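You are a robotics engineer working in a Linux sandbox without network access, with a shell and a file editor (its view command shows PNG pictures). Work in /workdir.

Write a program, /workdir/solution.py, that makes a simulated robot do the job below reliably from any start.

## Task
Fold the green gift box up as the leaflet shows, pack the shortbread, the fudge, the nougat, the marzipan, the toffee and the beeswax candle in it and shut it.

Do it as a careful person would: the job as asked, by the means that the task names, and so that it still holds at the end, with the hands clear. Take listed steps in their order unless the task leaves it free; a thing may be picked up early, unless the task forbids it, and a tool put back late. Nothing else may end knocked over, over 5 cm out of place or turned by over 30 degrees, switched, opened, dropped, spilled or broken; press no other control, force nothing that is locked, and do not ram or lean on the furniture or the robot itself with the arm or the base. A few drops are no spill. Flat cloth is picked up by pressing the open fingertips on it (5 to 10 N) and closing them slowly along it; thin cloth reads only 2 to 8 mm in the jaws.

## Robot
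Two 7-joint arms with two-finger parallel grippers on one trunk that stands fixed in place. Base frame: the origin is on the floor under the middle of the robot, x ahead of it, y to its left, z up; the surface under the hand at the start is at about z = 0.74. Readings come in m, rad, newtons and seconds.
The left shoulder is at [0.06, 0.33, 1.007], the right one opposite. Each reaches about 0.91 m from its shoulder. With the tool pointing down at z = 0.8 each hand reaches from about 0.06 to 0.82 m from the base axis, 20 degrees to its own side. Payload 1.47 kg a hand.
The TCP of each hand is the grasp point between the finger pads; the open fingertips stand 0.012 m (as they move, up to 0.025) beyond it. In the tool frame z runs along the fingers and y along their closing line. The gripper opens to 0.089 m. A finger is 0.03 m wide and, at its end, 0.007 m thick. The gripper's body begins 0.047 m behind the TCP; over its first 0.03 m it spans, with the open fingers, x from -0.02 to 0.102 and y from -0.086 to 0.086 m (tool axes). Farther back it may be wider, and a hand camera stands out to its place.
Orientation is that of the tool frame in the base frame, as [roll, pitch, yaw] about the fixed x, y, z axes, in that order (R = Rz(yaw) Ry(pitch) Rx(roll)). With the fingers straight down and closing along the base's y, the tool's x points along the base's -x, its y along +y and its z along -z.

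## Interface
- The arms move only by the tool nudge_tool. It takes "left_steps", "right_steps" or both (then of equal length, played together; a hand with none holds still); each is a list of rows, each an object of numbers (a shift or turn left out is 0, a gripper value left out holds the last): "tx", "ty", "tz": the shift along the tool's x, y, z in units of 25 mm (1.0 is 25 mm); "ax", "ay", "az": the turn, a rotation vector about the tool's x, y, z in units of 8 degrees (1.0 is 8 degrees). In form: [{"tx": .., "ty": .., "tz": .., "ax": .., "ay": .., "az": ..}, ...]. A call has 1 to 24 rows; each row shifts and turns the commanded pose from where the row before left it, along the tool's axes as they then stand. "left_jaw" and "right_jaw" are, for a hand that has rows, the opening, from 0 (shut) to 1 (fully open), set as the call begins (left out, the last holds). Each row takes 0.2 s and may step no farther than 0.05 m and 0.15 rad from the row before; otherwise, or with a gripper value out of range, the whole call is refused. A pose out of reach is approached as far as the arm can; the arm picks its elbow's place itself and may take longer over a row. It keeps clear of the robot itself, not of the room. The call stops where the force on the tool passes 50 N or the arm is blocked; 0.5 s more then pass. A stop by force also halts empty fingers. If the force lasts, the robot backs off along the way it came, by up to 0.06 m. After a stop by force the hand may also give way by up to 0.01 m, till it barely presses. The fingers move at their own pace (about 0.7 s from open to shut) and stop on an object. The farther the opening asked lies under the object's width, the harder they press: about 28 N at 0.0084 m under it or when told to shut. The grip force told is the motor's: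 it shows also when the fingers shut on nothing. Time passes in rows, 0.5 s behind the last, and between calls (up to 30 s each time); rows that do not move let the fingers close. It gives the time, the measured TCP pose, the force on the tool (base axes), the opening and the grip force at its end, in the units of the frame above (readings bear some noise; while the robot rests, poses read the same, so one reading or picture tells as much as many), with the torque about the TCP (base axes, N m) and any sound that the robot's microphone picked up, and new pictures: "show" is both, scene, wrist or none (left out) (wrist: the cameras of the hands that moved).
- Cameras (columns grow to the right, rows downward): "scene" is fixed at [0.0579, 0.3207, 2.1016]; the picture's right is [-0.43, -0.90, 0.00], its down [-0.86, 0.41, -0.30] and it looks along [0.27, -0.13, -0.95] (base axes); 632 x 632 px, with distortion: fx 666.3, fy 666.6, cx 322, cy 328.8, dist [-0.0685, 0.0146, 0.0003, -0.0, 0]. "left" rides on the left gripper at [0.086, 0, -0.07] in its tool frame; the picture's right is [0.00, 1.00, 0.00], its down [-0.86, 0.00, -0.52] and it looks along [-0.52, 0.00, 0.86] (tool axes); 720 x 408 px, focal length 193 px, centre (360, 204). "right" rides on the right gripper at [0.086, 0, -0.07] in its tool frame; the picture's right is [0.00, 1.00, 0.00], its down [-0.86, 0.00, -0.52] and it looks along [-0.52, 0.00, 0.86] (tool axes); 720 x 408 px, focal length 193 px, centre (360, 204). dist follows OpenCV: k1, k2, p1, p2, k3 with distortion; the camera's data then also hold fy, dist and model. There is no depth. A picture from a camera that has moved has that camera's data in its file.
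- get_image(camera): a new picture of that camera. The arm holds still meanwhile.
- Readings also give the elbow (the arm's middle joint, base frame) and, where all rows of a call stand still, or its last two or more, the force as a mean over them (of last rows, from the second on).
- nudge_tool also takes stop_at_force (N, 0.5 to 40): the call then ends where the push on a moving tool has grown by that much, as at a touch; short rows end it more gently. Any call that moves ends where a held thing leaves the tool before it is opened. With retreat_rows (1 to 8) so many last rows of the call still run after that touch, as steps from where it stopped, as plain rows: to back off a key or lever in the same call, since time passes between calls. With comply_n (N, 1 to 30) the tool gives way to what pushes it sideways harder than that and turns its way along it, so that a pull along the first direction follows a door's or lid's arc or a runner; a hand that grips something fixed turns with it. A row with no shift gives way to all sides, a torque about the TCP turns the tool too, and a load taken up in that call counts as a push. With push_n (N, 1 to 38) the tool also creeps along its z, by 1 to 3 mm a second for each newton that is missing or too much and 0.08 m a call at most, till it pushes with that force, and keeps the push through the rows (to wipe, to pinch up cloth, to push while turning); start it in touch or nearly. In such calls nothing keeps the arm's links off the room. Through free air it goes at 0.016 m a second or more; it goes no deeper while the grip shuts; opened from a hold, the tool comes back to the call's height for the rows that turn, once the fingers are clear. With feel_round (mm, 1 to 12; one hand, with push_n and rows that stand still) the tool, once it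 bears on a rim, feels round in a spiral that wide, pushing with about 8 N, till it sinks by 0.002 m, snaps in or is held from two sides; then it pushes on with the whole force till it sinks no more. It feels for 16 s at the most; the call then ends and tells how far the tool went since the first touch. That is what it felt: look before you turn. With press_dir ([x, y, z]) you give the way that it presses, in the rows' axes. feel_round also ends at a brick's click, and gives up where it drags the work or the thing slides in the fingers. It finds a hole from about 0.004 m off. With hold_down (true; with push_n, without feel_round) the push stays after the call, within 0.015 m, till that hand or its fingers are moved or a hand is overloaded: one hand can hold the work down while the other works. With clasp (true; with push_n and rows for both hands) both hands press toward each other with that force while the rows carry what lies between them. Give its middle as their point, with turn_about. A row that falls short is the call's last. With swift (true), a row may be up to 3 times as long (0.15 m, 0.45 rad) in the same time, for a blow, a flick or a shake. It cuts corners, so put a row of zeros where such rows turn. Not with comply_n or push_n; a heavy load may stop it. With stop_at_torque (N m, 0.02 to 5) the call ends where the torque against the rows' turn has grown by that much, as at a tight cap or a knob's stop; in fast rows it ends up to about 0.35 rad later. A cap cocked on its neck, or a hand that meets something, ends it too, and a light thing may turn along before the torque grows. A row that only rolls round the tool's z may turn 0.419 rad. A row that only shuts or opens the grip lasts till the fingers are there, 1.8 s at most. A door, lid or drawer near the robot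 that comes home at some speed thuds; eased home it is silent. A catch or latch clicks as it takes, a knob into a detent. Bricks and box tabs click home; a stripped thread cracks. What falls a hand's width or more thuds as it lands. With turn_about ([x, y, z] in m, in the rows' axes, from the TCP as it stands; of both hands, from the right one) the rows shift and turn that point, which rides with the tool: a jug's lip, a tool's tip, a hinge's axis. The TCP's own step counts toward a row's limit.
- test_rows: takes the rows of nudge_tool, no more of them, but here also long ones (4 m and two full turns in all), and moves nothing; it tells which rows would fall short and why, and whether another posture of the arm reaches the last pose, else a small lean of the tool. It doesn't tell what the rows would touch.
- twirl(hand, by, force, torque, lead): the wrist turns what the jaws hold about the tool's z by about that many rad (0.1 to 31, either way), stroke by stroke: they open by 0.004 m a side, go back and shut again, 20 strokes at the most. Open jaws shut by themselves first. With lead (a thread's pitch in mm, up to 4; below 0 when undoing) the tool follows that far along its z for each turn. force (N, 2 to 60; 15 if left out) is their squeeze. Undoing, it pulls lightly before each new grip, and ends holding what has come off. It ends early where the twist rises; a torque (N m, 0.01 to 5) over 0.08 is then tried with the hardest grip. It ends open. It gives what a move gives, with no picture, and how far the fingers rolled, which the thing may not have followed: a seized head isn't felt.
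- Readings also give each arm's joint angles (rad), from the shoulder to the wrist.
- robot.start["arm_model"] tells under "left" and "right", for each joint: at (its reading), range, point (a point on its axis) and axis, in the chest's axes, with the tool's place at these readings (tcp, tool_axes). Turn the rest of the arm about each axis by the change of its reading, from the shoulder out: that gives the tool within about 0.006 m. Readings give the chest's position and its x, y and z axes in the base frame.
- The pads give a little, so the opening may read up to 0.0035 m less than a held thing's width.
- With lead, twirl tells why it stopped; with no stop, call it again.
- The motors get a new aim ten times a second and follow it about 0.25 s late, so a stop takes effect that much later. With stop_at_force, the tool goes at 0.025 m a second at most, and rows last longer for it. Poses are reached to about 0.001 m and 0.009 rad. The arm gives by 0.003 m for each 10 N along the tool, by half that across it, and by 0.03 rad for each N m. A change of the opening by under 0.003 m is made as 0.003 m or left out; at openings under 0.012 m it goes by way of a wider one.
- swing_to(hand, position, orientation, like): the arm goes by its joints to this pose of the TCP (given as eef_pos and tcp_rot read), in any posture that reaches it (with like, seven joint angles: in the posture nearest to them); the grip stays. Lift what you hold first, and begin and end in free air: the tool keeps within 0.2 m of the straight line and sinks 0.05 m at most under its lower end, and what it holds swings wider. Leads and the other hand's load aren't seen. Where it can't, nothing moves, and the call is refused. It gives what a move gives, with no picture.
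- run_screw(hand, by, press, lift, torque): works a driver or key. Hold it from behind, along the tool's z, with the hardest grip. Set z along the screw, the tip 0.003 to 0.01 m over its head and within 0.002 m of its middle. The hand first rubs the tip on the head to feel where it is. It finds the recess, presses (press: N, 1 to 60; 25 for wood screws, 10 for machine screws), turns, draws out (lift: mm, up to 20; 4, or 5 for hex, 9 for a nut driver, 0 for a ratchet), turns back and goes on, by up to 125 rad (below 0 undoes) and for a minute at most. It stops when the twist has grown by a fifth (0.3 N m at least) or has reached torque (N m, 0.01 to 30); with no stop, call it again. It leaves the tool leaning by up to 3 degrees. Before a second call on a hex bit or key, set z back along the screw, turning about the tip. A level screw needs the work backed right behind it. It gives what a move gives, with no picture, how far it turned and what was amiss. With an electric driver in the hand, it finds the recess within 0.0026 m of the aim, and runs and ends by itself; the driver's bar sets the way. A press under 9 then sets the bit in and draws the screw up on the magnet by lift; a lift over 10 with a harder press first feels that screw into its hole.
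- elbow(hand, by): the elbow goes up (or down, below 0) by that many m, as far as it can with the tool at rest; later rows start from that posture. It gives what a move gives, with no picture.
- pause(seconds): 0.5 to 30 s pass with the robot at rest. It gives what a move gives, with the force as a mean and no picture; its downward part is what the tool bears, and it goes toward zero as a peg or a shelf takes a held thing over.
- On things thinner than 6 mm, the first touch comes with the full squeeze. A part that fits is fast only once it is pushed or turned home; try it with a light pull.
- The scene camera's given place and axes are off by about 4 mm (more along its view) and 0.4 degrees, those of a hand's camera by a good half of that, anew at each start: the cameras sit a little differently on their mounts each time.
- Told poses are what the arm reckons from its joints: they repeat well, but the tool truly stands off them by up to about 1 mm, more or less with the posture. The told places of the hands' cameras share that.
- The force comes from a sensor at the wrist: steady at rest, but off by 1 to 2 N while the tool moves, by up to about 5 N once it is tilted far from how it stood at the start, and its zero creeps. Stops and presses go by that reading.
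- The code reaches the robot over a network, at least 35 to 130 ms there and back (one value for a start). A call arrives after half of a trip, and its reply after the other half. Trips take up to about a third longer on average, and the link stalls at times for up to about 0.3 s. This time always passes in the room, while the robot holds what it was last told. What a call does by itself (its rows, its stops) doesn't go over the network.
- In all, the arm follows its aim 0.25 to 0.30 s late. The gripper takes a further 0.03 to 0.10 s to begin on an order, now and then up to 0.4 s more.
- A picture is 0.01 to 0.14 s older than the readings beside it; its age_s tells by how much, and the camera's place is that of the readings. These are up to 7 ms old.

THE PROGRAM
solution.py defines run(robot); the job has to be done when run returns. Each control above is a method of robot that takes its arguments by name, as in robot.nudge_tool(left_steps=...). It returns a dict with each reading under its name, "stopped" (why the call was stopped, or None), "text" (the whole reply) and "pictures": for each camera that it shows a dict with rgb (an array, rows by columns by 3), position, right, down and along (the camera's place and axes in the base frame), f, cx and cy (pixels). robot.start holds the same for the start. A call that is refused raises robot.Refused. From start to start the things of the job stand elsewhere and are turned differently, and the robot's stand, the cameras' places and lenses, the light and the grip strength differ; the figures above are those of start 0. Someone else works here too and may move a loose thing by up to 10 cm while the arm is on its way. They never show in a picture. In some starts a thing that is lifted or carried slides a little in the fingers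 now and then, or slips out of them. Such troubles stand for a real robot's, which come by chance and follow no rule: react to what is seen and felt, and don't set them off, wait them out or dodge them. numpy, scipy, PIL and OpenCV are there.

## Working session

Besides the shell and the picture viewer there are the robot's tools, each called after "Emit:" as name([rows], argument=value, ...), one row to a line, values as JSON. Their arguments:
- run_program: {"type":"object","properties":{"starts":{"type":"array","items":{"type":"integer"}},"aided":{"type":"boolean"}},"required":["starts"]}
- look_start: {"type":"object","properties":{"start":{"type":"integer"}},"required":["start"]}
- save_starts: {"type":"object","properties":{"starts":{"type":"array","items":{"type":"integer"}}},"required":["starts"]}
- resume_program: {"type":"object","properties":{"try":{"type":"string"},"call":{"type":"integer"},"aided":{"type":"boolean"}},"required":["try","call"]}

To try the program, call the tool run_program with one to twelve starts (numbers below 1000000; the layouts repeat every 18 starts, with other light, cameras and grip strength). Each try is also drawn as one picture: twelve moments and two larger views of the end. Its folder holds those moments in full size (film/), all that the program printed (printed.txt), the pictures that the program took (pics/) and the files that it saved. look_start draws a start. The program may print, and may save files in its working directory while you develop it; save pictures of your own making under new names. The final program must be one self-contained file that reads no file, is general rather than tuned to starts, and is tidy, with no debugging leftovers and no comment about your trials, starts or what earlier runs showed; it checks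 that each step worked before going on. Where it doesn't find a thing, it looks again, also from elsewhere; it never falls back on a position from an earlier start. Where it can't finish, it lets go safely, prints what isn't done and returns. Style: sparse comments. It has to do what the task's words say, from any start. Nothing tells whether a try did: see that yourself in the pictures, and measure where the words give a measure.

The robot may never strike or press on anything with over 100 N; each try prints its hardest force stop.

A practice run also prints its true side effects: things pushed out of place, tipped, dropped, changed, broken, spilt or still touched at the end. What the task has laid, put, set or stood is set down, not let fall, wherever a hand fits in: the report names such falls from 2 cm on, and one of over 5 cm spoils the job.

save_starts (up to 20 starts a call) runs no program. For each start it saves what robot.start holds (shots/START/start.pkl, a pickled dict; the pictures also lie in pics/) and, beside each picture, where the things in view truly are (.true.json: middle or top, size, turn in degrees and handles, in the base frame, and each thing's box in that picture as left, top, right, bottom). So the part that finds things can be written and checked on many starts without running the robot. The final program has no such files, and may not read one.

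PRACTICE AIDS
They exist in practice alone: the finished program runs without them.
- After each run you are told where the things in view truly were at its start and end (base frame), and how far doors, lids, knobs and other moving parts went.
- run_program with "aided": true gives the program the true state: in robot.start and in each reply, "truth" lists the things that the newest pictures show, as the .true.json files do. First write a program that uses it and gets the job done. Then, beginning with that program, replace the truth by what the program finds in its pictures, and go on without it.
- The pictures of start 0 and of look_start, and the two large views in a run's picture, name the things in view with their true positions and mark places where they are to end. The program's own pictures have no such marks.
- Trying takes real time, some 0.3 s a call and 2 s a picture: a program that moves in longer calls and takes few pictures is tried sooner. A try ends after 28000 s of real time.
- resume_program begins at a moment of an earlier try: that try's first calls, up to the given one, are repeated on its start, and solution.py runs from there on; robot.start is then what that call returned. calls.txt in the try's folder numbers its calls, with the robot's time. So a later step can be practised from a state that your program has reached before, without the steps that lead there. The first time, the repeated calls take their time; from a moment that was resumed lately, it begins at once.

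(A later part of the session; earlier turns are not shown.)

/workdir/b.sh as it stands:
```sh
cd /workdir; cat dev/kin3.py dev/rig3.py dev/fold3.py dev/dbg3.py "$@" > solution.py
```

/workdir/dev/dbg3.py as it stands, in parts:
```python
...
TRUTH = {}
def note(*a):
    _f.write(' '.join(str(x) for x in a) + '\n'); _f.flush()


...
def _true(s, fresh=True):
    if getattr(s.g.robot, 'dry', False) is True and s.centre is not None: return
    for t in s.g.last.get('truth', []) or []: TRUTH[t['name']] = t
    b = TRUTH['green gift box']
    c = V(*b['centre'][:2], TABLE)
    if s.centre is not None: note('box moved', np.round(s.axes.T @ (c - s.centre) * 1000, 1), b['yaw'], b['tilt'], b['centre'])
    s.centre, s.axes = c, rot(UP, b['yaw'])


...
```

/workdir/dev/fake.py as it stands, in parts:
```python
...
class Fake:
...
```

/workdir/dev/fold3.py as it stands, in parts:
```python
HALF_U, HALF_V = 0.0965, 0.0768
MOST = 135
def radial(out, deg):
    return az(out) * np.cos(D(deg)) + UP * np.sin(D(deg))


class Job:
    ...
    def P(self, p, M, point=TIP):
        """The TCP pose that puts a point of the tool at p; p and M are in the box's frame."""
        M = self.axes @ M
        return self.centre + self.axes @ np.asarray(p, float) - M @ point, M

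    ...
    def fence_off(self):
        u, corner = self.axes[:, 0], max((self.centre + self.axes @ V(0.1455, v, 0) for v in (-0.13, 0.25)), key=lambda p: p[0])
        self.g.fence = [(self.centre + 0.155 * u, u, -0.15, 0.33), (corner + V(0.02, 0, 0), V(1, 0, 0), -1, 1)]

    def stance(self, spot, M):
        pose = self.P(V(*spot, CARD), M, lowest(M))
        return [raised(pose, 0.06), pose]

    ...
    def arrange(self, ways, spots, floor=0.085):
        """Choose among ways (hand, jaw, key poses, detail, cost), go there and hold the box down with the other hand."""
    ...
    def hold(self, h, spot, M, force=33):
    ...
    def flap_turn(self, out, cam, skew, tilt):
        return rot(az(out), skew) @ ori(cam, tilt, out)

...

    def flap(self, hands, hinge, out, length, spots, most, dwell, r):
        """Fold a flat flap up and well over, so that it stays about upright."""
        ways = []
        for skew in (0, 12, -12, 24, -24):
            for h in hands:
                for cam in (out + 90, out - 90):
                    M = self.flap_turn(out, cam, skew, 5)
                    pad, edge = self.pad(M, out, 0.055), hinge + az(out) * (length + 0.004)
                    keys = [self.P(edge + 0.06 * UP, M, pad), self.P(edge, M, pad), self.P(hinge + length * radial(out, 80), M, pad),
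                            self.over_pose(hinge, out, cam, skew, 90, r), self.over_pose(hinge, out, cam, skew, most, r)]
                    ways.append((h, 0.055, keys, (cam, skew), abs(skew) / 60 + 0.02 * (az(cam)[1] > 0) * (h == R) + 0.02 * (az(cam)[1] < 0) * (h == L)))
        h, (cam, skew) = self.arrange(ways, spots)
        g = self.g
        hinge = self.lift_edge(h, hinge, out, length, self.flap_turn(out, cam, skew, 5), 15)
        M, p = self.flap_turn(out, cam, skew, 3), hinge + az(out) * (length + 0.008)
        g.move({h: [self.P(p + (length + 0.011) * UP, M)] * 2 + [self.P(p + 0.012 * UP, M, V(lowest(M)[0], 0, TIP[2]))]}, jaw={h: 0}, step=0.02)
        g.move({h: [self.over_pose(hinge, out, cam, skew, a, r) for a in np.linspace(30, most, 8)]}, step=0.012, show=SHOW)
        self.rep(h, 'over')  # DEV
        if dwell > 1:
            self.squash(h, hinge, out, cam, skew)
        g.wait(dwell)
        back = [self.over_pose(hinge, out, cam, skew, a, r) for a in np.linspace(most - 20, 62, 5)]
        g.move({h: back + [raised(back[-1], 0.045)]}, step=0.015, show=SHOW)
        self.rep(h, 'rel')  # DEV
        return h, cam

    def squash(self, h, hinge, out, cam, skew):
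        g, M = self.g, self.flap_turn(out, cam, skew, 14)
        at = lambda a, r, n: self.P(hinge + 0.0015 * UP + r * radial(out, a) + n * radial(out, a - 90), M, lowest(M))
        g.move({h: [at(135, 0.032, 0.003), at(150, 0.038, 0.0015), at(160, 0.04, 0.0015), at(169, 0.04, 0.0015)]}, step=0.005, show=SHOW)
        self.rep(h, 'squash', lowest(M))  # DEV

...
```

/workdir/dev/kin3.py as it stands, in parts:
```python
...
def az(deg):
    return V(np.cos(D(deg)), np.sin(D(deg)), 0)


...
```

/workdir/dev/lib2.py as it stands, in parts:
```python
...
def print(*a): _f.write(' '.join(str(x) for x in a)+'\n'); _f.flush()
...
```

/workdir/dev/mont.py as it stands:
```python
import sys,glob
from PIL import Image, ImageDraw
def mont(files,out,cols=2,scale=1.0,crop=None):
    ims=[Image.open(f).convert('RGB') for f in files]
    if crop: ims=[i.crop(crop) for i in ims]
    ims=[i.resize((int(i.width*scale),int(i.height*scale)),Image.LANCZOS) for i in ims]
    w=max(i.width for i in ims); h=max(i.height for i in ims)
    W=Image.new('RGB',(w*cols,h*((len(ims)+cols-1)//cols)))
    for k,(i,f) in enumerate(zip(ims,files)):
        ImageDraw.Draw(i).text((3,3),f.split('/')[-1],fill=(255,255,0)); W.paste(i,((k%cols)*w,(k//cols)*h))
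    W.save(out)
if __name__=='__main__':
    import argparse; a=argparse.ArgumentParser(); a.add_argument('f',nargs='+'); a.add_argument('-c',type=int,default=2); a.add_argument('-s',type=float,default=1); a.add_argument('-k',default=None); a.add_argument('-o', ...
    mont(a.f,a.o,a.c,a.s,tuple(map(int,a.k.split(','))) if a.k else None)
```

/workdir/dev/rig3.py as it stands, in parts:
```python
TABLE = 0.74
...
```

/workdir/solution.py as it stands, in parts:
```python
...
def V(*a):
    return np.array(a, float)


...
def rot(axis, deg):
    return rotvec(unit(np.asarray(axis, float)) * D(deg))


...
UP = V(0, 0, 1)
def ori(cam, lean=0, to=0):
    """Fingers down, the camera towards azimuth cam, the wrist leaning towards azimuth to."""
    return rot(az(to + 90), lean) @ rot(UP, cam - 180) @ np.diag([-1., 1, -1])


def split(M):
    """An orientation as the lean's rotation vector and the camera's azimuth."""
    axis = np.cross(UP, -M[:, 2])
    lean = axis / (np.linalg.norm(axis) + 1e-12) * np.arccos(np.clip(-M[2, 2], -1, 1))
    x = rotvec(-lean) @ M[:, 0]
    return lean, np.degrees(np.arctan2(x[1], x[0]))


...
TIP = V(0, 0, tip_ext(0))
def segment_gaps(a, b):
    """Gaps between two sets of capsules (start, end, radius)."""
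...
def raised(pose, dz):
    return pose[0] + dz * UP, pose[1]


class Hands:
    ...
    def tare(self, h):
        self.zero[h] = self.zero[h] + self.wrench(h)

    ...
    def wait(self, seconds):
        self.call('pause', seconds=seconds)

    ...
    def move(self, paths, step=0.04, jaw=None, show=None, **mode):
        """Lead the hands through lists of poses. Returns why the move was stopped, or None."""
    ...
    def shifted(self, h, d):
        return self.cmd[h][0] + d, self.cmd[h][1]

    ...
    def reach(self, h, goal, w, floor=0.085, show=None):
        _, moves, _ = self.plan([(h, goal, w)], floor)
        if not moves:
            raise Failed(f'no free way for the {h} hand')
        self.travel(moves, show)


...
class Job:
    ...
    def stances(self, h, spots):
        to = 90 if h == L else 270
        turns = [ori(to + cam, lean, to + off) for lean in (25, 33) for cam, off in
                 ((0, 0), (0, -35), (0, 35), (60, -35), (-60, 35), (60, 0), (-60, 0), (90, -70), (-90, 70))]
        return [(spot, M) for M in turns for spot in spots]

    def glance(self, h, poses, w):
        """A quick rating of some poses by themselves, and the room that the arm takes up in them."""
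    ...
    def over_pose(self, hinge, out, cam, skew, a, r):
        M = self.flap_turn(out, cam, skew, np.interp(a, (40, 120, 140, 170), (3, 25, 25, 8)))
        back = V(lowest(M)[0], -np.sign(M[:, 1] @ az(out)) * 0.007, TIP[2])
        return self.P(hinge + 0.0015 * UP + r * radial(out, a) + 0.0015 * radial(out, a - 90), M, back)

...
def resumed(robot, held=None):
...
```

```bash
cd /workdir; cat dev/e15.py dev/e17.py; cat dev/fake.py; cat dev/vis.py
```

```text
def roll(j):
    g = j.g; w = 0.04
    M = j.front_turn(0); s = np.sign(M[1, 1]); mid = V(0, s * (w / 2 + 0.0035), tip_ext(w))
    def C(phi, wt, beta, r=0.037):
        th = phi + beta
        p = V(0, -HALF_V, 0.0015) + 0.0479 * radial(270, phi) + 0.0069 * radial(270, phi + wt) + r * radial(270, th)
        return j.P(p + (0.0015 + 0.003 * abs(np.sin(D(th)))) * radial(270, th - 90), M, mid)
    g.move({R: [j.P(V(0, -0.15, 0.115), M, mid), j.P(V(0, -0.145, 0.076), M, mid)]}, jaw={R: w}, show='wrist'); j.rep(R, 'behind', mid)
    for A in ([(46, 4, 35), (64, 5, 45)], [(77, 6, 62)], [(82, 7, 80), (84, 9, 98)], [(85, 12, 118)], [(85, 20, 138)]):
        g.move({R: [C(*a) for a in A]}, step=0.008, show='wrist'); j.rep(R, f'roll {A[-1]}', mid)
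    for w, outer, z in ((0.03, -0.084, 0.026), (0.021, -0.081, 0.022), (0.013, -0.079, 0.02), (0, -0.0734, 0.02)):
        g.move({R: [j.P(V(0, outer + w / 2, z), M, V(0, 0, tip_ext(w)))] * 3}, jaw={R: w}, show='wrist'); j.rep(R, f"w {w} {g.width(R)} {g.last['right_finger_force']}")
    g.grip(R, 0.04); j.rep(R, 'open')
    g.move({R: [g.shifted(R, 0.08 * UP)]}, show='both'); j.rep(R, 'up'); j.true()


def run(robot):
    if robot.start['clock'] > 1:
        j = resumed(robot, (L, (0.0, 0.05)))
    else:
        j = Job(robot); g = j.g; j.true(); j.fence_off()
        g.swing(L, (j.centre + V(0, 0.1, 0.22), ori(90))); g.swing(R, (V(0.48, -0.12, 0.92), ori(300)))
        h, cam = j.side(-1); j.true()
        j.drag(R, V(-HALF_U, 0, 0.028), ori(cam, 0, 180), V(-0.035, 0, 0)); j.true()
        j.side(1); j.true()
        for su, sv in ((1, 1), (-1, 1), (-1, -1), (1, -1)):
            j.ear(su, sv); j.true()
    j.front(); j.true()
    roll(j)
    j.let_go()


def run(robot):
    j = resumed(robot, (L, (0.0, 0.05))); g = j.g
    j.fence_off()
    M = j.axes.T @ g.cmd[R][1]; M = ori(np.round(split(M)[1] / 180) * 180); note(split(M))
    g.jaw[R] = 0
    def at(u, v, z, w, tag, rows=3):
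        g.move({R: [j.P(V(u, v, z), M, V(0, 0, tip_ext(w)))] * rows}, jaw={R: w}, show='wrist', step=0.01); j.rep(R, f"{tag} w {w} {g.width(R)} {g.last['right_finger_force']}")
    at(0, -0.069, 0.022, 0.02, 'loosen')
    M = rot(V(0, -1, 0), 12) @ M
    at(-0.05, -0.069, 0.011, 0.02, 'low')
    at(-0.05, -0.0725, 0.011, 0, 'pinch')
    at(-0.05, -0.0725, 0.011, 0.0125, 'pinch')
    s = 1
    j.let_go()
    best = 0, None
    for to in (10, 30, 55):
        for lean in (25, 33):
            for cam in (0, 60, -60, 90, -90):
                N = ori(to + cam, lean, to)
                pose = j.P(V(0.08 * s, -0.0715, 0.05), N, lowest(N))
                sc, moves, state = g.plan([(L, raised(pose, 0.03), 0)], 0.075)
                if sc > 0 and len(moves) == 1:
                    sc = min(sc, g.rate(L, [raised(pose, 0.03), pose], 0, state)[0])
                    if sc > best[0]: best = sc, moves, N, pose, (to, lean, cam)
                if best[0] > 0.7: break
            if best[0] > 0.7: break
        if best[0] > 0.7: break
    sc, moves, N, pose, how = best; note('press', sc, how)
    g.travel(moves); g.move({L: [raised(pose, 0.012)]}); g.tare(L)
    for dz, dv in ((0.004, 0), (-0.003, 0.001), (-0.008, 0.003), (-0.012, 0.005), (-0.015, 0.006), (-0.017, 0.007)):
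        g.move({L: [(pose[0] + dz * UP + dv * j.axes[:, 1], pose[1])]}, step=0.003, show='wrist'); j.rep(L, f'press {dz} {g.width(R)}', lowest(N))
        if g.wrench(L)[2] > 37: break
    for k in range(3):
        at(-0.05, -0.0715, 0.011, 0.016, 'loosen')
        j.rep(L, 'L', lowest(N))
        at(-0.05, -0.073, 0.011, 0, 'pinch')
        j.rep(L, 'L', lowest(N))
    g.move({L: [raised(pose, 0.04)]}, show='wrist'); j.rep(L, 'L up')
    g.move({R: [g.cmd[R]] * 3}, jaw={R: 0.03}, show='both'); j.rep(R, 'open')
import sys,os,re; sys.path.insert(0,'/workdir/dev')
import numpy as np, kin3 as K, vis
from scipy.spatial.transform import Rotation as Rot
class Fake:
    dry=True
    class Refused(Exception): pass
    def __init__(s,i,box=None):
        st=vis.start(i); s.arm={h:K.Arm(st,h) for h in('left','right')}
        s.q={h:np.array(st[h+'_joint angles']) for h in s.arm}; s.w={h:0.0888 for h in s.arm}
        s.cmd={h:(np.array(st[h+'_eef_pos']),Rot.from_euler('xyz',st[h+'_tcp_rot']).as_matrix()) for h in s.arm}
        T=vis.truth(i)
        if box is not None: T['green gift box'].update(centre=[box[0],box[1],0.741],yaw=box[2])
        s.start=dict(st,truth=list(T.values())); s.t=0; s.push={}; s.gap=1; s.bad=[]; s.n=0
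    def reply(s):
        o=dict(clock=round(s.t,1),stopped=None,text='',pictures={}); s.n+=1
        for h in s.arm:
            p,M=s.cmd[h]; w=s.w[h]
            low=min((p+M@K.V(x,y,K.tip_ext(w)))[2] for x in(-.015,.015) for y in(-w/2-.007,w/2+.007))
            F=np.zeros(3);T=np.zeros(3)
            if low<0.743 and w<0.001:
                c=s.arm[h].give(s.q[h],K.UP,np.zeros(3))[0][2]; F[2]=(0.743-low)/c; p=p+K.UP*(0.743-low)
            F=F+s.push.get(h,0)
            o.update({h+'_eef_pos':p,h+'_tcp_rot':Rot.from_matrix(M).as_euler('xyz'),h+'_joint angles':s.q[h],h+'_gripper_width':w,h+'_ft_force':F,h+'_torque':T,h+'_finger_force':0})
        return o
    def nudge_tool(s,**a):
        H=[h for h in s.arm if h+'_steps' in a]; n=len(a[H[0]+'_steps']); assert 1<=n<=24
        for h in H:
            if h+'_jaw' in a: s.w[h]=a[h+'_jaw']*0.0888
        s.push={H[0]:-s.cmd[H[0]][1]@np.array(a['press_dir'])*a['push_n']} if 'press_dir' in a else {}
        for k in range(n):
            for h in H:
                r=a[h+'_steps'][k]; p,M=s.cmd[h]; t=np.array([r[x] for x in('tx','ty','tz')])*0.025; v=np.radians([8*r[x] for x in('ax','ay','az')])
                assert np.linalg.norm(t)<=0.0501 and (np.linalg.norm(v)<=0.1501 or np.linalg.norm(v[:2])<1e-6 and abs(v[2])<0.419)
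                s.cmd[h]=(p+M@t,M@K.rotvec(v)); q=s.arm[h].ik(s.cmd[h],s.q[h])
                if q is None or s.arm[h].slack(q)<0: s.bad.append((s.n,h,'reach'))
                if q is not None: s.q[h]=q
            g=K.segment_gaps(*[s.arm[h].capsules(s.q[h],s.w[h]) for h in s.arm]).min(); s.gap=min(s.gap,g)
            if g<0.005: s.bad.append((s.n,'gap',round(g,3)))
        s.t+=0.2*n+0.7; return s.reply()
    def swing_to(s,hand,position,orientation,like):
        s.cmd[hand]=(np.array(position),Rot.from_euler('xyz',orientation).as_matrix()); s.q[hand]=np.array(like); s.t+=5; return s.reply()
    def pause(s,seconds): s.t+=seconds; return s.reply()
def one(a):
    i,box=a
    d=f'/tmp/dry/{i}' if box is None else '/tmp/dry/r%.3f'%box[0]; os.makedirs(d,exist_ok=True); os.chdir(d)
    G={}; exec(compile(open('/workdir/solution.py').read(),'solution.py','exec'),G); f=Fake(i,box); import time; t=time.process_time()
    try: G['run'](f); res='ok'
    except G['Failed'] as e: res='FAILED '+str(e)
    log=open('log.txt').read()
    sc=' '.join(m[0][0].upper()+m[1][:3]+'/'+m[2][2:]+'*'*(int(m[3])-1) for m in re.findall(r'arrange (\w+) score (\S+) cost (\S+) \S+ moves (\d)',log))
    tr=[float(x) for x in re.findall(r'travel \w+ score (\S+)',log)]
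    return f"{i if box is None else np.round(box,3)} {res} t={f.t:.0f} cpu={time.process_time()-t:.0f} gap={f.gap:.3f} {sc} {f.bad[:2]}"
if __name__=='__main__':
    from multiprocessing import Pool
    A=[(int(x),None) for x in sys.argv[1:]] or [(i,None) for i in range(18)]
    with Pool(2) as p:
        for r in p.imap(one,A): print(r,flush=True)
import numpy as np, cv2, pickle, json
def project(cam,P):
    d=np.asarray(P,float)-np.asarray(cam['position'])
    x=d@np.asarray(cam['right']); y=d@np.asarray(cam['down']); z=d@np.asarray(cam['along'])
    x=x/z;y=y/z
    if cam.get('dist') is not None:
        k1,k2,p1,p2,k3=cam['dist']; r2=x*x+y*y; s=1+k1*r2+k2*r2**2+k3*r2**3
        x,y=x*s+2*p1*x*y+p2*(r2+2*x*x), y*s+p1*(r2+2*y*y)+2*p2*x*y
    return np.stack([cam['cx']+cam['f']*x,cam['cy']+cam.get('fy',cam['f'])*y],-1)
def ortho(cam,c,yaw,xr,yr,res,z):
    xs=np.arange(xr[0],xr[1],res); ys=np.arange(yr[0],yr[1],res)
    Y,X=np.meshgrid(ys[::-1],xs[::-1])
    P=np.stack([c[0]+X*np.cos(yaw)-Y*np.sin(yaw),c[1]+X*np.sin(yaw)+Y*np.cos(yaw),np.full_like(X,z)],-1)
    uv=project(cam,P).astype(np.float32)
    return cv2.remap(cam['rgb'],uv[...,0],uv[...,1],cv2.INTER_CUBIC)
def truth(i):
    T={}
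    for c in ['scene','left','right']:
        for t in json.load(open(f'/workdir/shots/{i}/pics/000_{c}.true.json'))['things']: T[t['name']]=t
    return T
def start(i): return pickle.load(open(f'/workdir/shots/{i}/start.pkl','rb'))
```

```bash
cd /workdir; ls pics | head -50; ls runs/028_start3 runs/028_start3/pics | head -60; tail -30 runs/028_start3/calls.txt | cut -c1-200
```

```text
leaf.png
leaf2.png
m.png
m0.png
m1.png
m2.png
o.png
runs/028_start3:
calls.txt
film
film.png
hist.pkl
log.txt
pics
printed.txt
solution.py

runs/028_start3/pics:
126_right.json
126_right.png
127_scene.json
127_scene.png
128_left.json
128_left.png
129_right.json
129_right.png
130_right.json
130_right.png
131_right.json
131_right.png
132_right.json
132_right.png
133_right.json
133_right.png
138_left.json
138_left.png
139_left.json
139_left.png
140_left.json
140_left.png
141_left.json
141_left.png
142_left.json
142_left.png
143_left.json
143_left.png
144_right.json
144_right.png
145_right.json
145_right.png
146_right.json
146_right.png
148_right.json
148_right.png
149_right.json
149_right.png
150_right.json
150_right.png
151_left.json
151_left.png
152_right.json
152_right.png
152_scene.json
152_scene.png
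92 187.8 s nudge_tool
93 188.9 s nudge_tool
94 190.1 s nudge_tool
95 191.9 s nudge_tool
96 193.7 s nudge_tool
97 194.9 s nudge_tool
98 195.0 s get_image
99 195.1 s get_image
100 195.2 s get_image
101 196.4 s nudge_tool
102 198.7 s nudge_tool
103 199.9 s nudge_tool
104 201.4 s nudge_tool
105 202.8 s nudge_tool
106 208.5 s nudge_tool
107 209.3 s nudge_tool
108 210.5 s nudge_tool
109 211.8 s nudge_tool
110 212.8 s nudge_tool
111 213.8 s nudge_tool
112 214.9 s nudge_tool
113 215.7 s nudge_tool
114 217.0 s nudge_tool
115 218.2 s nudge_tool
116 219.5 s nudge_tool
117 220.7 s nudge_tool
118 221.9 s nudge_tool
119 223.2 s nudge_tool
120 224.2 s nudge_tool
121 226.1 s nudge_tool
```

View /workdir/pics/leaf2.png

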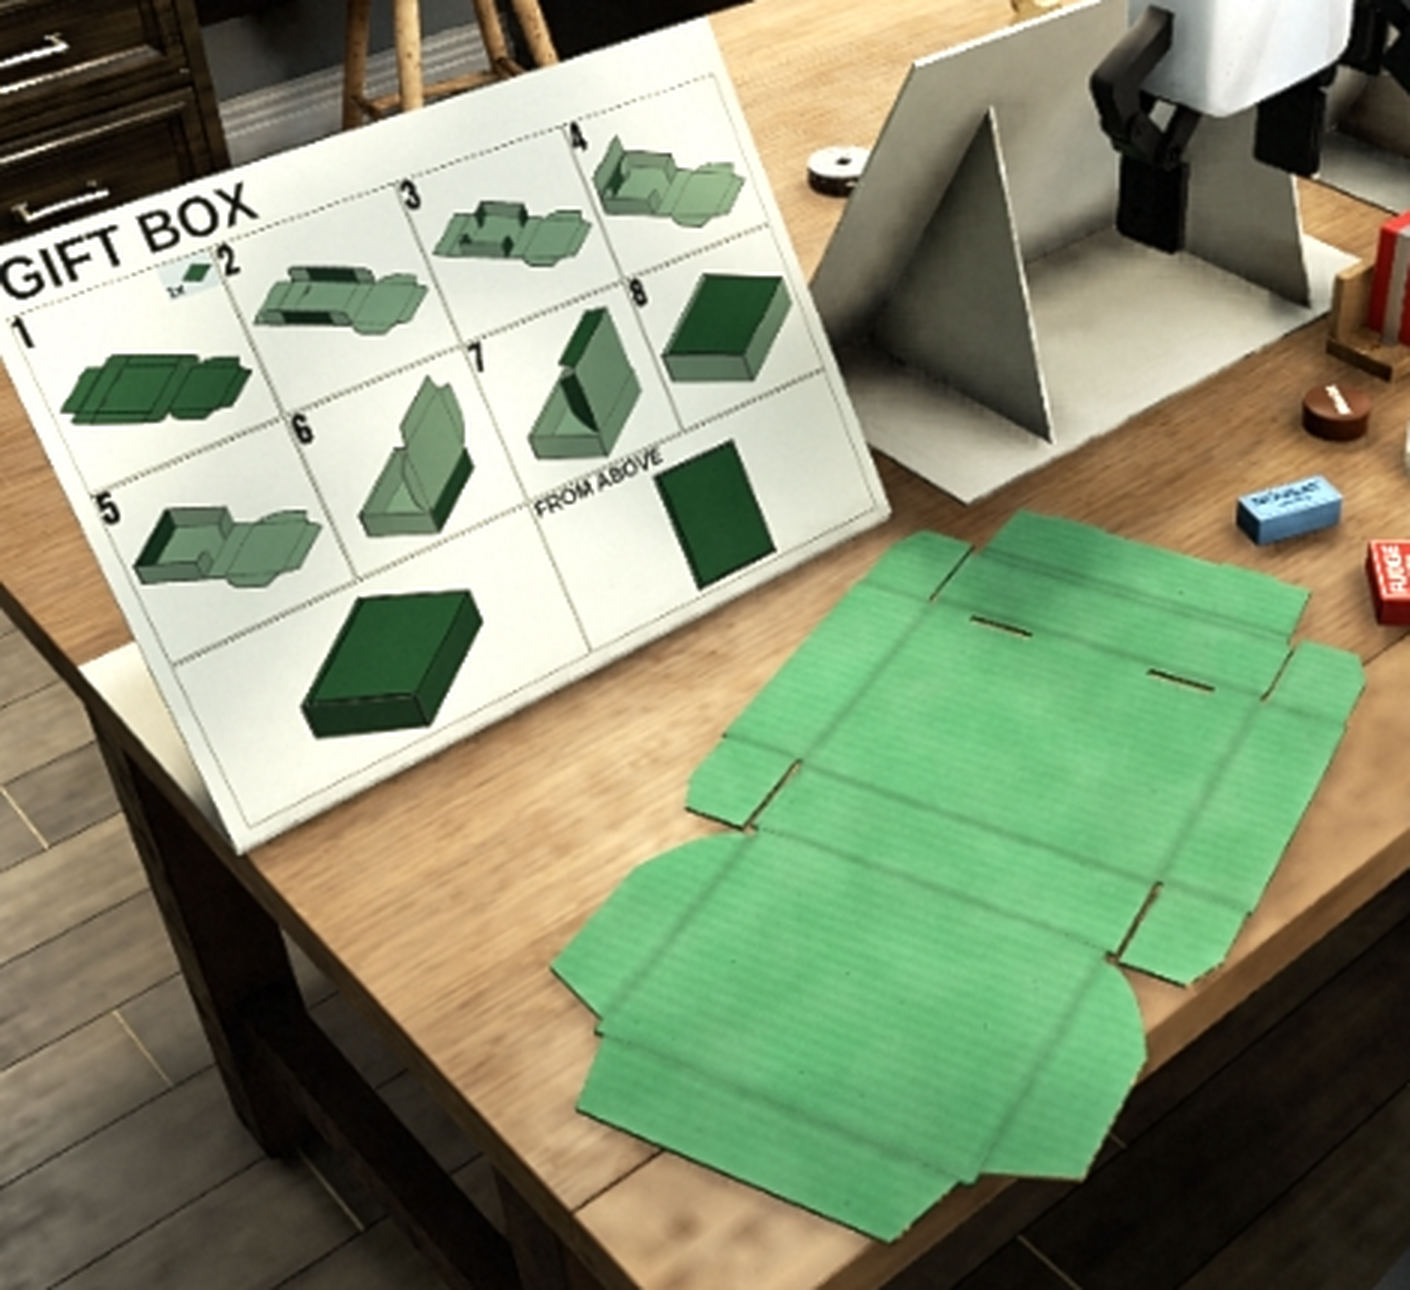

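View /workdir/runs/028_start3/film.png

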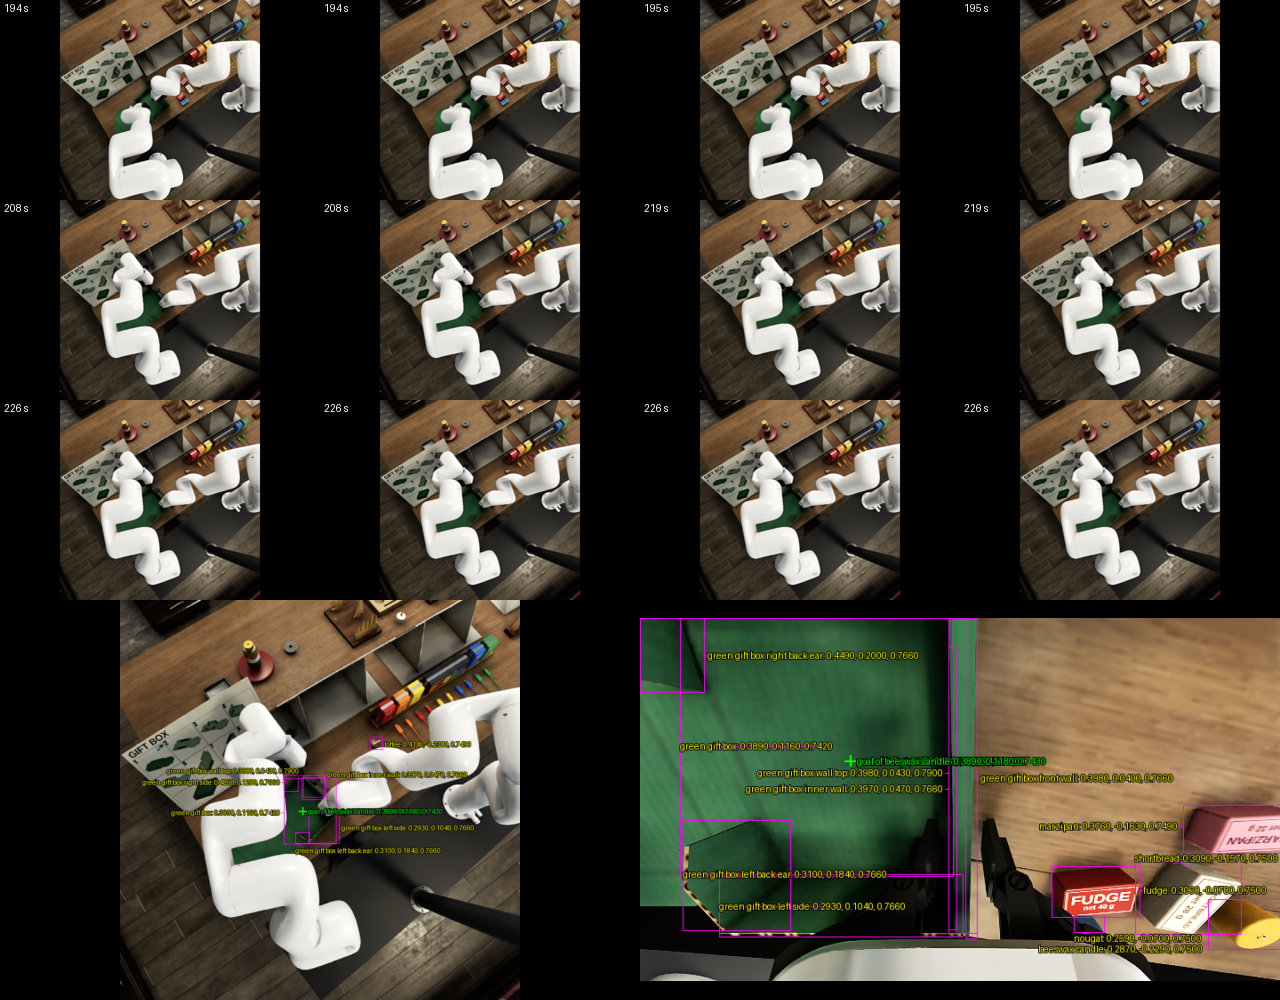

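```bash
cd /workdir; python - <<'E'
import re
s=open('dev/fold3.py').read()
s=s.replace("""            self.squash(h, hinge, out, cam, skew)""","""            self.squash(h, hinge, out, cam, skew, length)""")
s=s.replace("""    def squash(self, h, hinge, out, cam, skew):
        g, M = self.g, self.flap_turn(out, cam, skew, 14)
        at = lambda a, r, n: self.P(hinge + 0.0015 * UP + r * radial(out, a)""","""    def squash(self, h, hinge, out, cam, skew, length):
        g, M = self.g, self.flap_turn(out, cam, skew, 14)
        at = lambda a, r, n: self.P(hinge + 0.0015 * UP + r * length / 0.049 * radial(out, a)""")
s=s.replace("def flap(self, hands, hinge, out, length, spots, most, dwell, r):","def flap(self, hands, hinge, out, length, spots, most, dwell, r, floor=0.085):").replace("h, (cam, skew) = self.arrange(ways, spots)\n        g = self.g","h, (cam, skew) = self.arrange(ways, spots, floor)\n        g = self.g")
open('dev/fold3.py','w').write(s)
E
cat > dev/e19.py <<'E'


def tip_tray(j):
    g = j.g
    best = None
    N = ori(90, 33, 90); spot = (0.0, 0.112)
    g.reach(L, j.stance(spot, N)[0], 0)
    j.hold(L, spot, N)
    M = ori(270, 20, 270)
    pt = V(-0.015, 0, TIP[2])
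    hinge = V(0, HALF_V, 0.0015)
    def W(a, gap=0): return j.P(hinge + (0.1551 + gap) * radial(270, a) + 0.033 * radial(270, a + 90), M, pt)
    g.reach(R, raised(W(0, 0.008), 0.05), 0)
    g.move({R: [W(0, 0.008), W(0, 0.002)]}, step=0.02); g.tare(R)
    g.move({R: [W(0, -0.003)]}, step=0.003, show='wrist'); j.rep(R, 'touch', pt)
    for a0, a1 in ((0, 15), (15, 40), (40, 65), (65, 93)):
        base = W(a0)[0]
        g.move({R: [g.shifted(R, W(a)[0] - base) for a in np.linspace(a0, a1, 6)[1:]]}, push_n=8, press_dir=(M.T @ -radial(270, (a0 + a1) / 2)).tolist(), show='wrist')
        j.rep(R, f'tip {a1}', pt)
    g.wait(2)
    g.move({R: [W(a, -0.001) for a in (80, 65, 50)] + [W(45, 0.02), raised(W(45, 0.02), 0.05)]}, step=0.02, show='both'); j.rep(R, 'rel', pt)


def run(robot):
    j = resumed(robot); g = j.g
    j.fence_off()
    g.move({R: [g.cmd[R]] * 2 + [g.shifted(R, 0.09 * UP)]}, jaw={R: 0.04}); j.rep(R, 'up')
    g.jaw[L] = 0
    j.true()
    tip_tray(j)
E
sh b.sh dev/e19.py; python -c "import ast;ast.parse(open('/workdir/solution.py').read())"
```

```text
(no output)
```

Emit:
resume_program(try="028_start3", call=121, aided=true)

```text
start 3: the program ran to its end; ended at 255 s after 16 calls; force stops 0; side effects: gift box back is still touched; picture: runs/029_start3/film.png
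truly, at the start (base frame, m): green gift box middle [0.421, 0.12, 0.741], turned 6.0 degrees; shortbread middle [0.309, -0.157, 0.75], turned 174.0 degrees; green gift box inside top [0.421, 0.122, 0.743], turned 6.0 degrees; fudge middle [0.313, -0.075, 0.75], turned -84.0 degrees; nougat middle [0.259, -0.07, 0.75], turned -96.0 degrees; marzipan middle [0.376, -0.163, 0.749], turned 100.0 degrees; toffee middle [0.414, -0.238, 0.749], turned -97.0 degrees; beeswax candle middle [0.287, -0.229, 0.75], turned 101.0 degrees; orange flat plug middle [0.403, -0.343, 0.745], turned -95.0 degrees; brushroll leaflet middle [0.652, -0.2, 0.873], turned 85.0 degrees; orange round plug middle [0.4, -0.389, 0.746], turned -95.0 degrees; orange charging lead middle [0.303, -0.358, 0.742]; green gift box left side middle [0.301, 0.108, 0.741], turned to -0.0 degrees (shut 90.0, open 0.0); green gift box front wall middle [0.431, 0.02, 0.741], turned to -0.0 degrees (shut 90.0, open 0.0); green gift box left front ear middle [0.311, 0.006, 0.741], turned to -0.0 degrees (shut 90.0, open 0.0); green gift box inner wall middle [0.437, -0.034, 0.741], turned to -0.0 degrees (shut 90.0, open 0.0)
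truly, at the end (base frame, m): green gift box middle [0.387, 0.132, 0.789], turned 7.0 degrees; shortbread middle [0.309, -0.157, 0.75], turned 174.0 degrees; green gift box inside top [0.387, 0.134, 0.789], turned 7.0 degrees; fudge middle [0.306, -0.078, 0.75], turned -76.0 degrees; nougat middle [0.259, -0.07, 0.75], turned -96.0 degrees; marzipan middle [0.376, -0.163, 0.749], turned 100.0 degrees; beeswax candle middle [0.287, -0.229, 0.75], turned 101.0 degrees; green gift box back wall middle [0.377, 0.216, 0.741], turned to 38.4 degrees (shut 90.0, open 0.0); green gift box right back ear middle [0.448, 0.215, 0.761], turned to 84.9 degrees (shut 90.0, open 0.0); green gift box left back ear middle [0.308, 0.198, 0.761], turned to 84.2 degrees (shut 90.0, open 0.0); green gift box lid middle [0.365, 0.311, 0.742], turned to 0.6 degrees (shut 90.0, open 0.0); green gift box wall top middle [0.39, 0.105, 0.873], turned to 77.9 degrees (shut 90.0, open 0.0); green gift box front wall middle [0.393, 0.087, 0.856], turned to 89.5 degrees (shut 90.0, open 0.0); green gift box right front ear middle [0.459, 0.098, 0.854], turned to 89.6 degrees (shut 90.0, open 0.0); green gift box right side middle [0.481, 0.159, 0.808], turned to 89.2 degrees (shut 90.0, open 0.0); green gift box left side middle [0.289, 0.135, 0.808], turned to 88.7 degrees (shut 90.0, open 0.0)
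truly, parts that move: green gift box left side turns from 90 (shut) to 0 (open) degrees: -0 at the start, -0 to 89.2 on the way, 88.7 at the end; green gift box front wall turns from 90 (shut) to 0 (open) degrees: -0 at the start, -0 to 90.7 on the way, 89.5 at the end; green gift box left front ear turns from 90 (shut) to 0 (open) degrees: -0 at the start, -0 to 90 on the way, 89.6 at the end; green gift box inner wall turns from 90 (shut) to 0 (open) degrees: -0 at the start, -0 to 125.5 on the way, 101 at the end; green gift box wall top turns from 90 (shut) to 0 (open) degrees: 37.8 at the start, 32.7 to 90.3 on the way, 77.9 at the end; green gift box back wall turns from 90 (shut) to 0 (open) degrees: 0 at the start, 0 to 90.5 on the way, 38.4 at the end; green gift box right front ear turns from 90 (shut) to 0 (open) degrees: 89.9 at the start, 89.6 to 90 on the way, 89.6 at the end; green gift box right back ear turns from 90 (shut) to 0 (open) degrees: 84.8 at the start, 84.5 to 90 on the way, 84.9 at the end
```

```bash
cd /workdir; cat runs/029_start3/log.txt; ls runs/029_start3/pics; python dev/mont.py $(ls runs/029_start3/pics/*right.png | tail -6) -c 2 -s 0.9
```

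```text
#1 up t=228.3 r p=[-51.3 -73.8 101.2] F=[-0.3 -0.7  0.2]  rfe=90 wt=89 rs=89 iw=90 fw=89 ls=89 rbe=85 lbe=81
box moved [0. 0. 0.] 7.0 0 [0.389, 0.116, 0.742]
#4 hold t=235.8 l p=[  0.5 111.7   2.2] F=[-0.4 -0.1 34. ]  rbe=85 lbe=81 wt=89 iw=90 fw=89 ls=89
#7 touch t=242.1 r p=[ -1.1 -77.8  34. ] F=[-0.2 -3.5  1. ]  wt=89 fw=90 iw=90 rfe=90 rbe=85 lbe=81
#8 tip 15 t=243.7 r p=[ -0.9 -63.9  72.3] F=[-0.9 -4.7  0.9]  wt=89 bw=15 fw=90 iw=90 rbe=84 lbe=81 rfe=90
#9 tip 40 t=245.4 r p=[ -0.5 -21.1 127.8] F=[-0.3 -2.4  0.8]  bw=38 fw=90 wt=78 iw=101 rbe=85 lbe=84 rfe=90 lid=1
#10 tip 65 t=247.0 r p=[ -0.4  41.1 157.2] F=[-0.1 -1.7  1.9]  fw=90 bw=63 iw=101 wt=78 rbe=88 lbe=87 rfe=90 lid=1
#11 tip 93 t=248.7 r p=[ -0.  117.  165.9] F=[-3.9 -6.  12.4]  fw=90 bw=90 iw=101 wt=78 rbe=90 rfe=90 lbe=90 lid=1
#13 rel t=254.5 r p=[  0.3 -24.1 198.9] F=[ 0.   0.1 -0.3]  bw=38 rbe=85 lbe=84 lid=1 wt=78 fw=90 rfe=90 rs=89 ls=89
153_right.json
153_right.png
153_scene.json
153_scene.png
154_scene.json
154_scene.png
155_left.json
155_left.png
156_right.json
156_right.png
164_right.json
164_right.png
165_right.json
165_right.png
166_right.json
166_right.png
167_right.json
167_right.png
168_right.json
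168_right.png
170_right.json
170_right.png
170_scene.json
170_scene.png
```

View /workdir/pics/m.png

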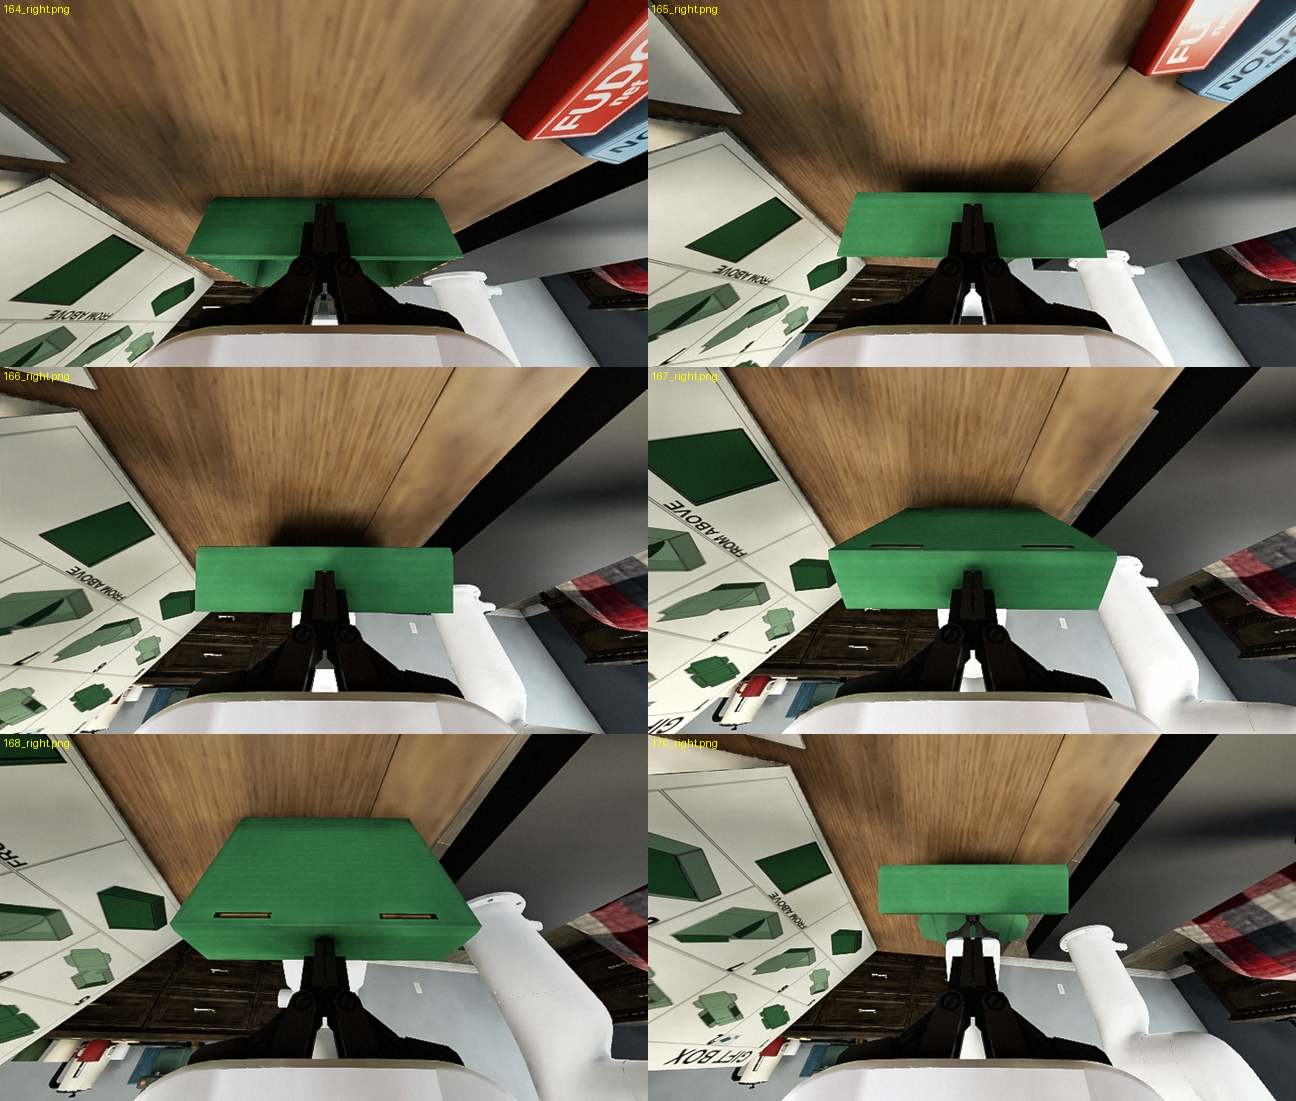

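```bash
cd /workdir; python - <<'E'
s=open('dev/dbg3.py').read()
s=s.replace("""    c = V(*b['centre'][:2], TABLE)
""","""    c = V(*b['centre'][:2], TABLE)
    if b['centre'][2] > 0.75:
        w = TRUTH['green gift box back wall']; c = V(*w['centre'][:2], TABLE) - 0.1009 * az(b['yaw'] + 90)
""")
open('dev/dbg3.py','w').write(s)
E
cat > dev/e20.py <<'E'


def run(robot):
    j = resumed(robot, (L, (0.0, 0.112))); g = j.g
    j.fence_off(); g.jaw[R] = 0
    note(j.centre)
    spots = {R: [(0.0, 0.17), (-0.03, 0.16), (0.0, 0.15)], L: [(0.0, 0.2), (0.03, 0.2)]}
    j.flap([L], V(0.0925, 0.2, 0), 0, 0.04, spots, MOST, 2, 0.027, 0.17); j.true()
    j.flap([L, R], V(-0.0925, 0.2, 0), 180, 0.04, spots, MOST, 2, 0.027, 0.17); j.true()
    j.flap([L], V(0, 0.269, 0), 90, 0.041, spots, MOST, 2, 0.028, 0.17); j.true()
E
sh b.sh dev/e20.py; tail -3 runs/029_start3/calls.txt
```

```text
135 248.7 s nudge_tool
136 251.2 s pause
137 254.5 s nudge_tool
```

Emit:
resume_program(try="029_start3", call=137, aided=true)

```text
start 3: the program crashed; ended at 255 s after 3 calls; force stops 0; side effects: gift box back is still touched; picture: runs/030_start3/film.png
truly, at the start (base frame, m): green gift box middle [0.421, 0.12, 0.741], turned 6.0 degrees; shortbread middle [0.309, -0.157, 0.75], turned 174.0 degrees; green gift box inside top [0.421, 0.122, 0.743], turned 6.0 degrees; fudge middle [0.313, -0.075, 0.75], turned -84.0 degrees; nougat middle [0.259, -0.07, 0.75], turned -96.0 degrees; marzipan middle [0.376, -0.163, 0.749], turned 100.0 degrees; toffee middle [0.414, -0.238, 0.749], turned -97.0 degrees; beeswax candle middle [0.287, -0.229, 0.75], turned 101.0 degrees; orange flat plug middle [0.403, -0.343, 0.745], turned -95.0 degrees; brushroll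 leaflet middle [0.652, -0.2, 0.873], turned 85.0 degrees; orange round plug middle [0.4, -0.389, 0.746], turned -95.0 degrees; orange charging lead middle [0.303, -0.358, 0.742]; green gift box left side middle [0.301, 0.108, 0.741], turned to -0.0 degrees (shut 90.0, open 0.0); green gift box front wall middle [0.431, 0.02, 0.741], turned to -0.0 degrees (shut 90.0, open 0.0); green gift box left front ear middle [0.311, 0.006, 0.741], turned to -0.0 degrees (shut 90.0, open 0.0); green gift box inner wall middle [0.437, -0.034, 0.741], turned to -0.0 degrees (shut 90.0, open 0.0)
truly, at the end (base frame, m): green gift box middle [0.387, 0.132, 0.789], turned 7.0 degrees; shortbread middle [0.309, -0.157, 0.75], turned 174.0 degrees; green gift box inside top [0.387, 0.134, 0.789], turned 7.0 degrees; fudge middle [0.306, -0.078, 0.75], turned -76.0 degrees; nougat middle [0.259, -0.07, 0.75], turned -96.0 degrees; marzipan middle [0.376, -0.163, 0.749], turned 100.0 degrees; beeswax candle middle [0.287, -0.229, 0.75], turned 101.0 degrees; green gift box back wall middle [0.377, 0.216, 0.741], turned to 38.4 degrees (shut 90.0, open 0.0); green gift box right back ear middle [0.448, 0.215, 0.761], turned to 84.9 degrees (shut 90.0, open 0.0); green gift box left back ear middle [0.308, 0.198, 0.761], turned to 84.2 degrees (shut 90.0, open 0.0); green gift box lid middle [0.365, 0.311, 0.742], turned to 0.6 degrees (shut 90.0, open 0.0); green gift box wall top middle [0.39, 0.105, 0.873], turned to 77.9 degrees (shut 90.0, open 0.0); green gift box front wall middle [0.393, 0.087, 0.856], turned to 89.5 degrees (shut 90.0, open 0.0); green gift box inner wall middle [0.392, 0.094, 0.853], turned to 101.1 degrees (shut 90.0, open 0.0); green gift box right side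 middle [0.481, 0.159, 0.808], turned to 89.2 degrees (shut 90.0, open 0.0); green gift box left side middle [0.289, 0.135, 0.808], turned to 88.7 degrees (shut 90.0, open 0.0)
truly, parts that move: green gift box left side turns from 90 (shut) to 0 (open) degrees: -0 at the start, -0 to 89.2 on the way, 88.7 at the end; green gift box front wall turns from 90 (shut) to 0 (open) degrees: -0 at the start, -0 to 90.5 on the way, 89.5 at the end; green gift box left front ear turns from 90 (shut) to 0 (open) degrees: -0 at the start, -0 to -0 on the way, -0 at the end; green gift box inner wall turns from 90 (shut) to 0 (open) degrees: -0 at the start, -0 to 101.1 on the way, 101.1 at the end; green gift box wall top turns from 90 (shut) to 0 (open) degrees: 88.7 at the start, 77.9 to 88.7 on the way, 77.9 at the end; green gift box right front ear turns from 90 (shut) to 0 (open) degrees: 89.6 at the start, 89.6 to 90 on the way, 89.6 at the end; green gift box right side turns from 90 (shut) to 0 (open) degrees: 89.2 at the start, 89.2 to 89.2 on the way, 89.2 at the end; green gift box left back ear turns from 90 (shut) to 0 (open) degrees: 81.1 at the start, 81 to 90 on the way, 84.2 at the end
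Traceback (most recent call last):
  File "solution.py", line 709, in run
    j.flap([L], V(0.0925, 0.2, 0), 0, 0.04, spots, MOST, 2, 0.027, 0.17); j.true()
    ~~~~~~^^^^^^^^^^^^^^^^^^^^^^^^^^^^^^^^^^^^^^^^^^^^^^^^^^^^^^^^^^^^^^
  File "solution.py", line 547, in flap
    h, (cam, skew) = self.arrange(ways, spots, floor)
                     ~~~~~~~~~~~~^^^^^^^^^^^^^^^^^^^^
  File "solution.py", line 458, in arrange
    raise Failed('the arms cannot reach this fold')
<run_path>.Failed: the arms cannot reach this fold
```

```bash
cd /workdir; cat runs/030_start3/log.txt | cut -c1-200; cat runs/030_start3/printed.txt | tail
```

```text
[0.389 0.116 0.74 ]
  File "solution.py", line 709, in run
    j.flap([L], V(0.0925, 0.2, 0), 0, 0.04, spots, MOST, 2, 0.027, 0.17); j.true()
    ~~~~~~^^^^^^^^^^^^^^^^^^^^^^^^^^^^^^^^^^^^^^^^^^^^^^^^^^^^^^^^^^^^^^
  File "solution.py", line 547, in flap
    h, (cam, skew) = self.arrange(ways, spots, floor)
                     ~~~~~~~~~~~~^^^^^^^^^^^^^^^^^^^^
  File "solution.py", line 458, in arrange
    raise Failed('the arms cannot reach this fold')
<run_path>.Failed: the arms cannot reach this fold
```

```bash
cd /workdir; cat > dev/off.py <<'E'
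import sys,os,pickle; sys.path.insert(0,'/workdir/dev')
import numpy as np, fake
from scipy.spatial.transform import Rotation as Rot
def load(run,k=-1):
    H=pickle.load(open(f'/workdir/runs/{run}/hist.pkl','rb')); o=H[k][3]
    os.makedirs('/tmp/off',exist_ok=True); os.chdir('/tmp/off')
    G={}; exec(compile(open('/workdir/solution.py').read(),'solution.py','exec'),G)
    f=fake.Fake(int(run.split('start')[1])%18)
    for h in f.arm:
        f.q[h]=np.array(o[h+'_joint angles']); f.w[h]=o[h+'_gripper_width']
        f.cmd[h]=(np.array(o[h+'_eef_pos']),Rot.from_euler('xyz',o[h+'_tcp_rot']).as_matrix())
    f.start=dict(f.start,**o)
    return G,f,H
E
cat > /tmp/a.py <<'E'
import sys; sys.path.insert(0,'/workdir/dev')
from off import *
G,f,H=load('029_start3'); globals().update({k:v for k,v in G.items() if not k.startswith('__')})
j=Job(f); j.centre=V(.389,.116,.74); j.axes=rot(UP,7); j.fence_off(); g=j.g
hinge=V(0.0925,0.2,0); out=0; length=.04; r=.027
for skew in (0,12,-12,24,-24):
  for cam in (90,-90):
    M = j.flap_turn(out, cam, skew, 5)
    pad, edge = j.pad(M, out, 0.055), hinge + az(out) * (length + 0.004)
    keys = [j.P(edge + 0.06 * UP, M, pad), j.P(edge, M, pad), j.P(hinge + length * radial(out, 80), M, pad), j.over_pose(hinge, out, cam, skew, 90, r), j.over_pose(hinge, out, cam, skew, 135, r)]
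    sc,body=j.glance(L,keys,0.055)
    best=[]
    if sc>0:
      for s in j.stances(R,[(0.0, 0.17), (-0.03, 0.16), (0.0, 0.15),(-0.06,0.14)]):
        st,o=j.glance(R,j.stance(*s)[1:],0)
        if st>0: best.append((round(min(st,segment_gaps(body,o).min()/0.025),2),round(st,2),s[0],np.round(split(s[1])[1]),np.round(np.degrees(split(s[1])[0]))))
    print(skew,cam,sc,sorted(best,key=lambda x:-x[0])[:2])
E
python /tmp/a.py
```

```text
0 90 -2.7794110011553785 []
0 -90 -2.779411095198103 []
12 90 -2.61464232831198 []
12 -90 -2.614642529352328 []
-12 90 -2.6029242166324003 []
-12 -90 -2.6029308118459777 []
24 90 -2.655366191544538 []
24 -90 -2.6553663548017914 []
-24 90 -2.6554134703496004 []
-24 -90 -2.6554134809793974 []
```

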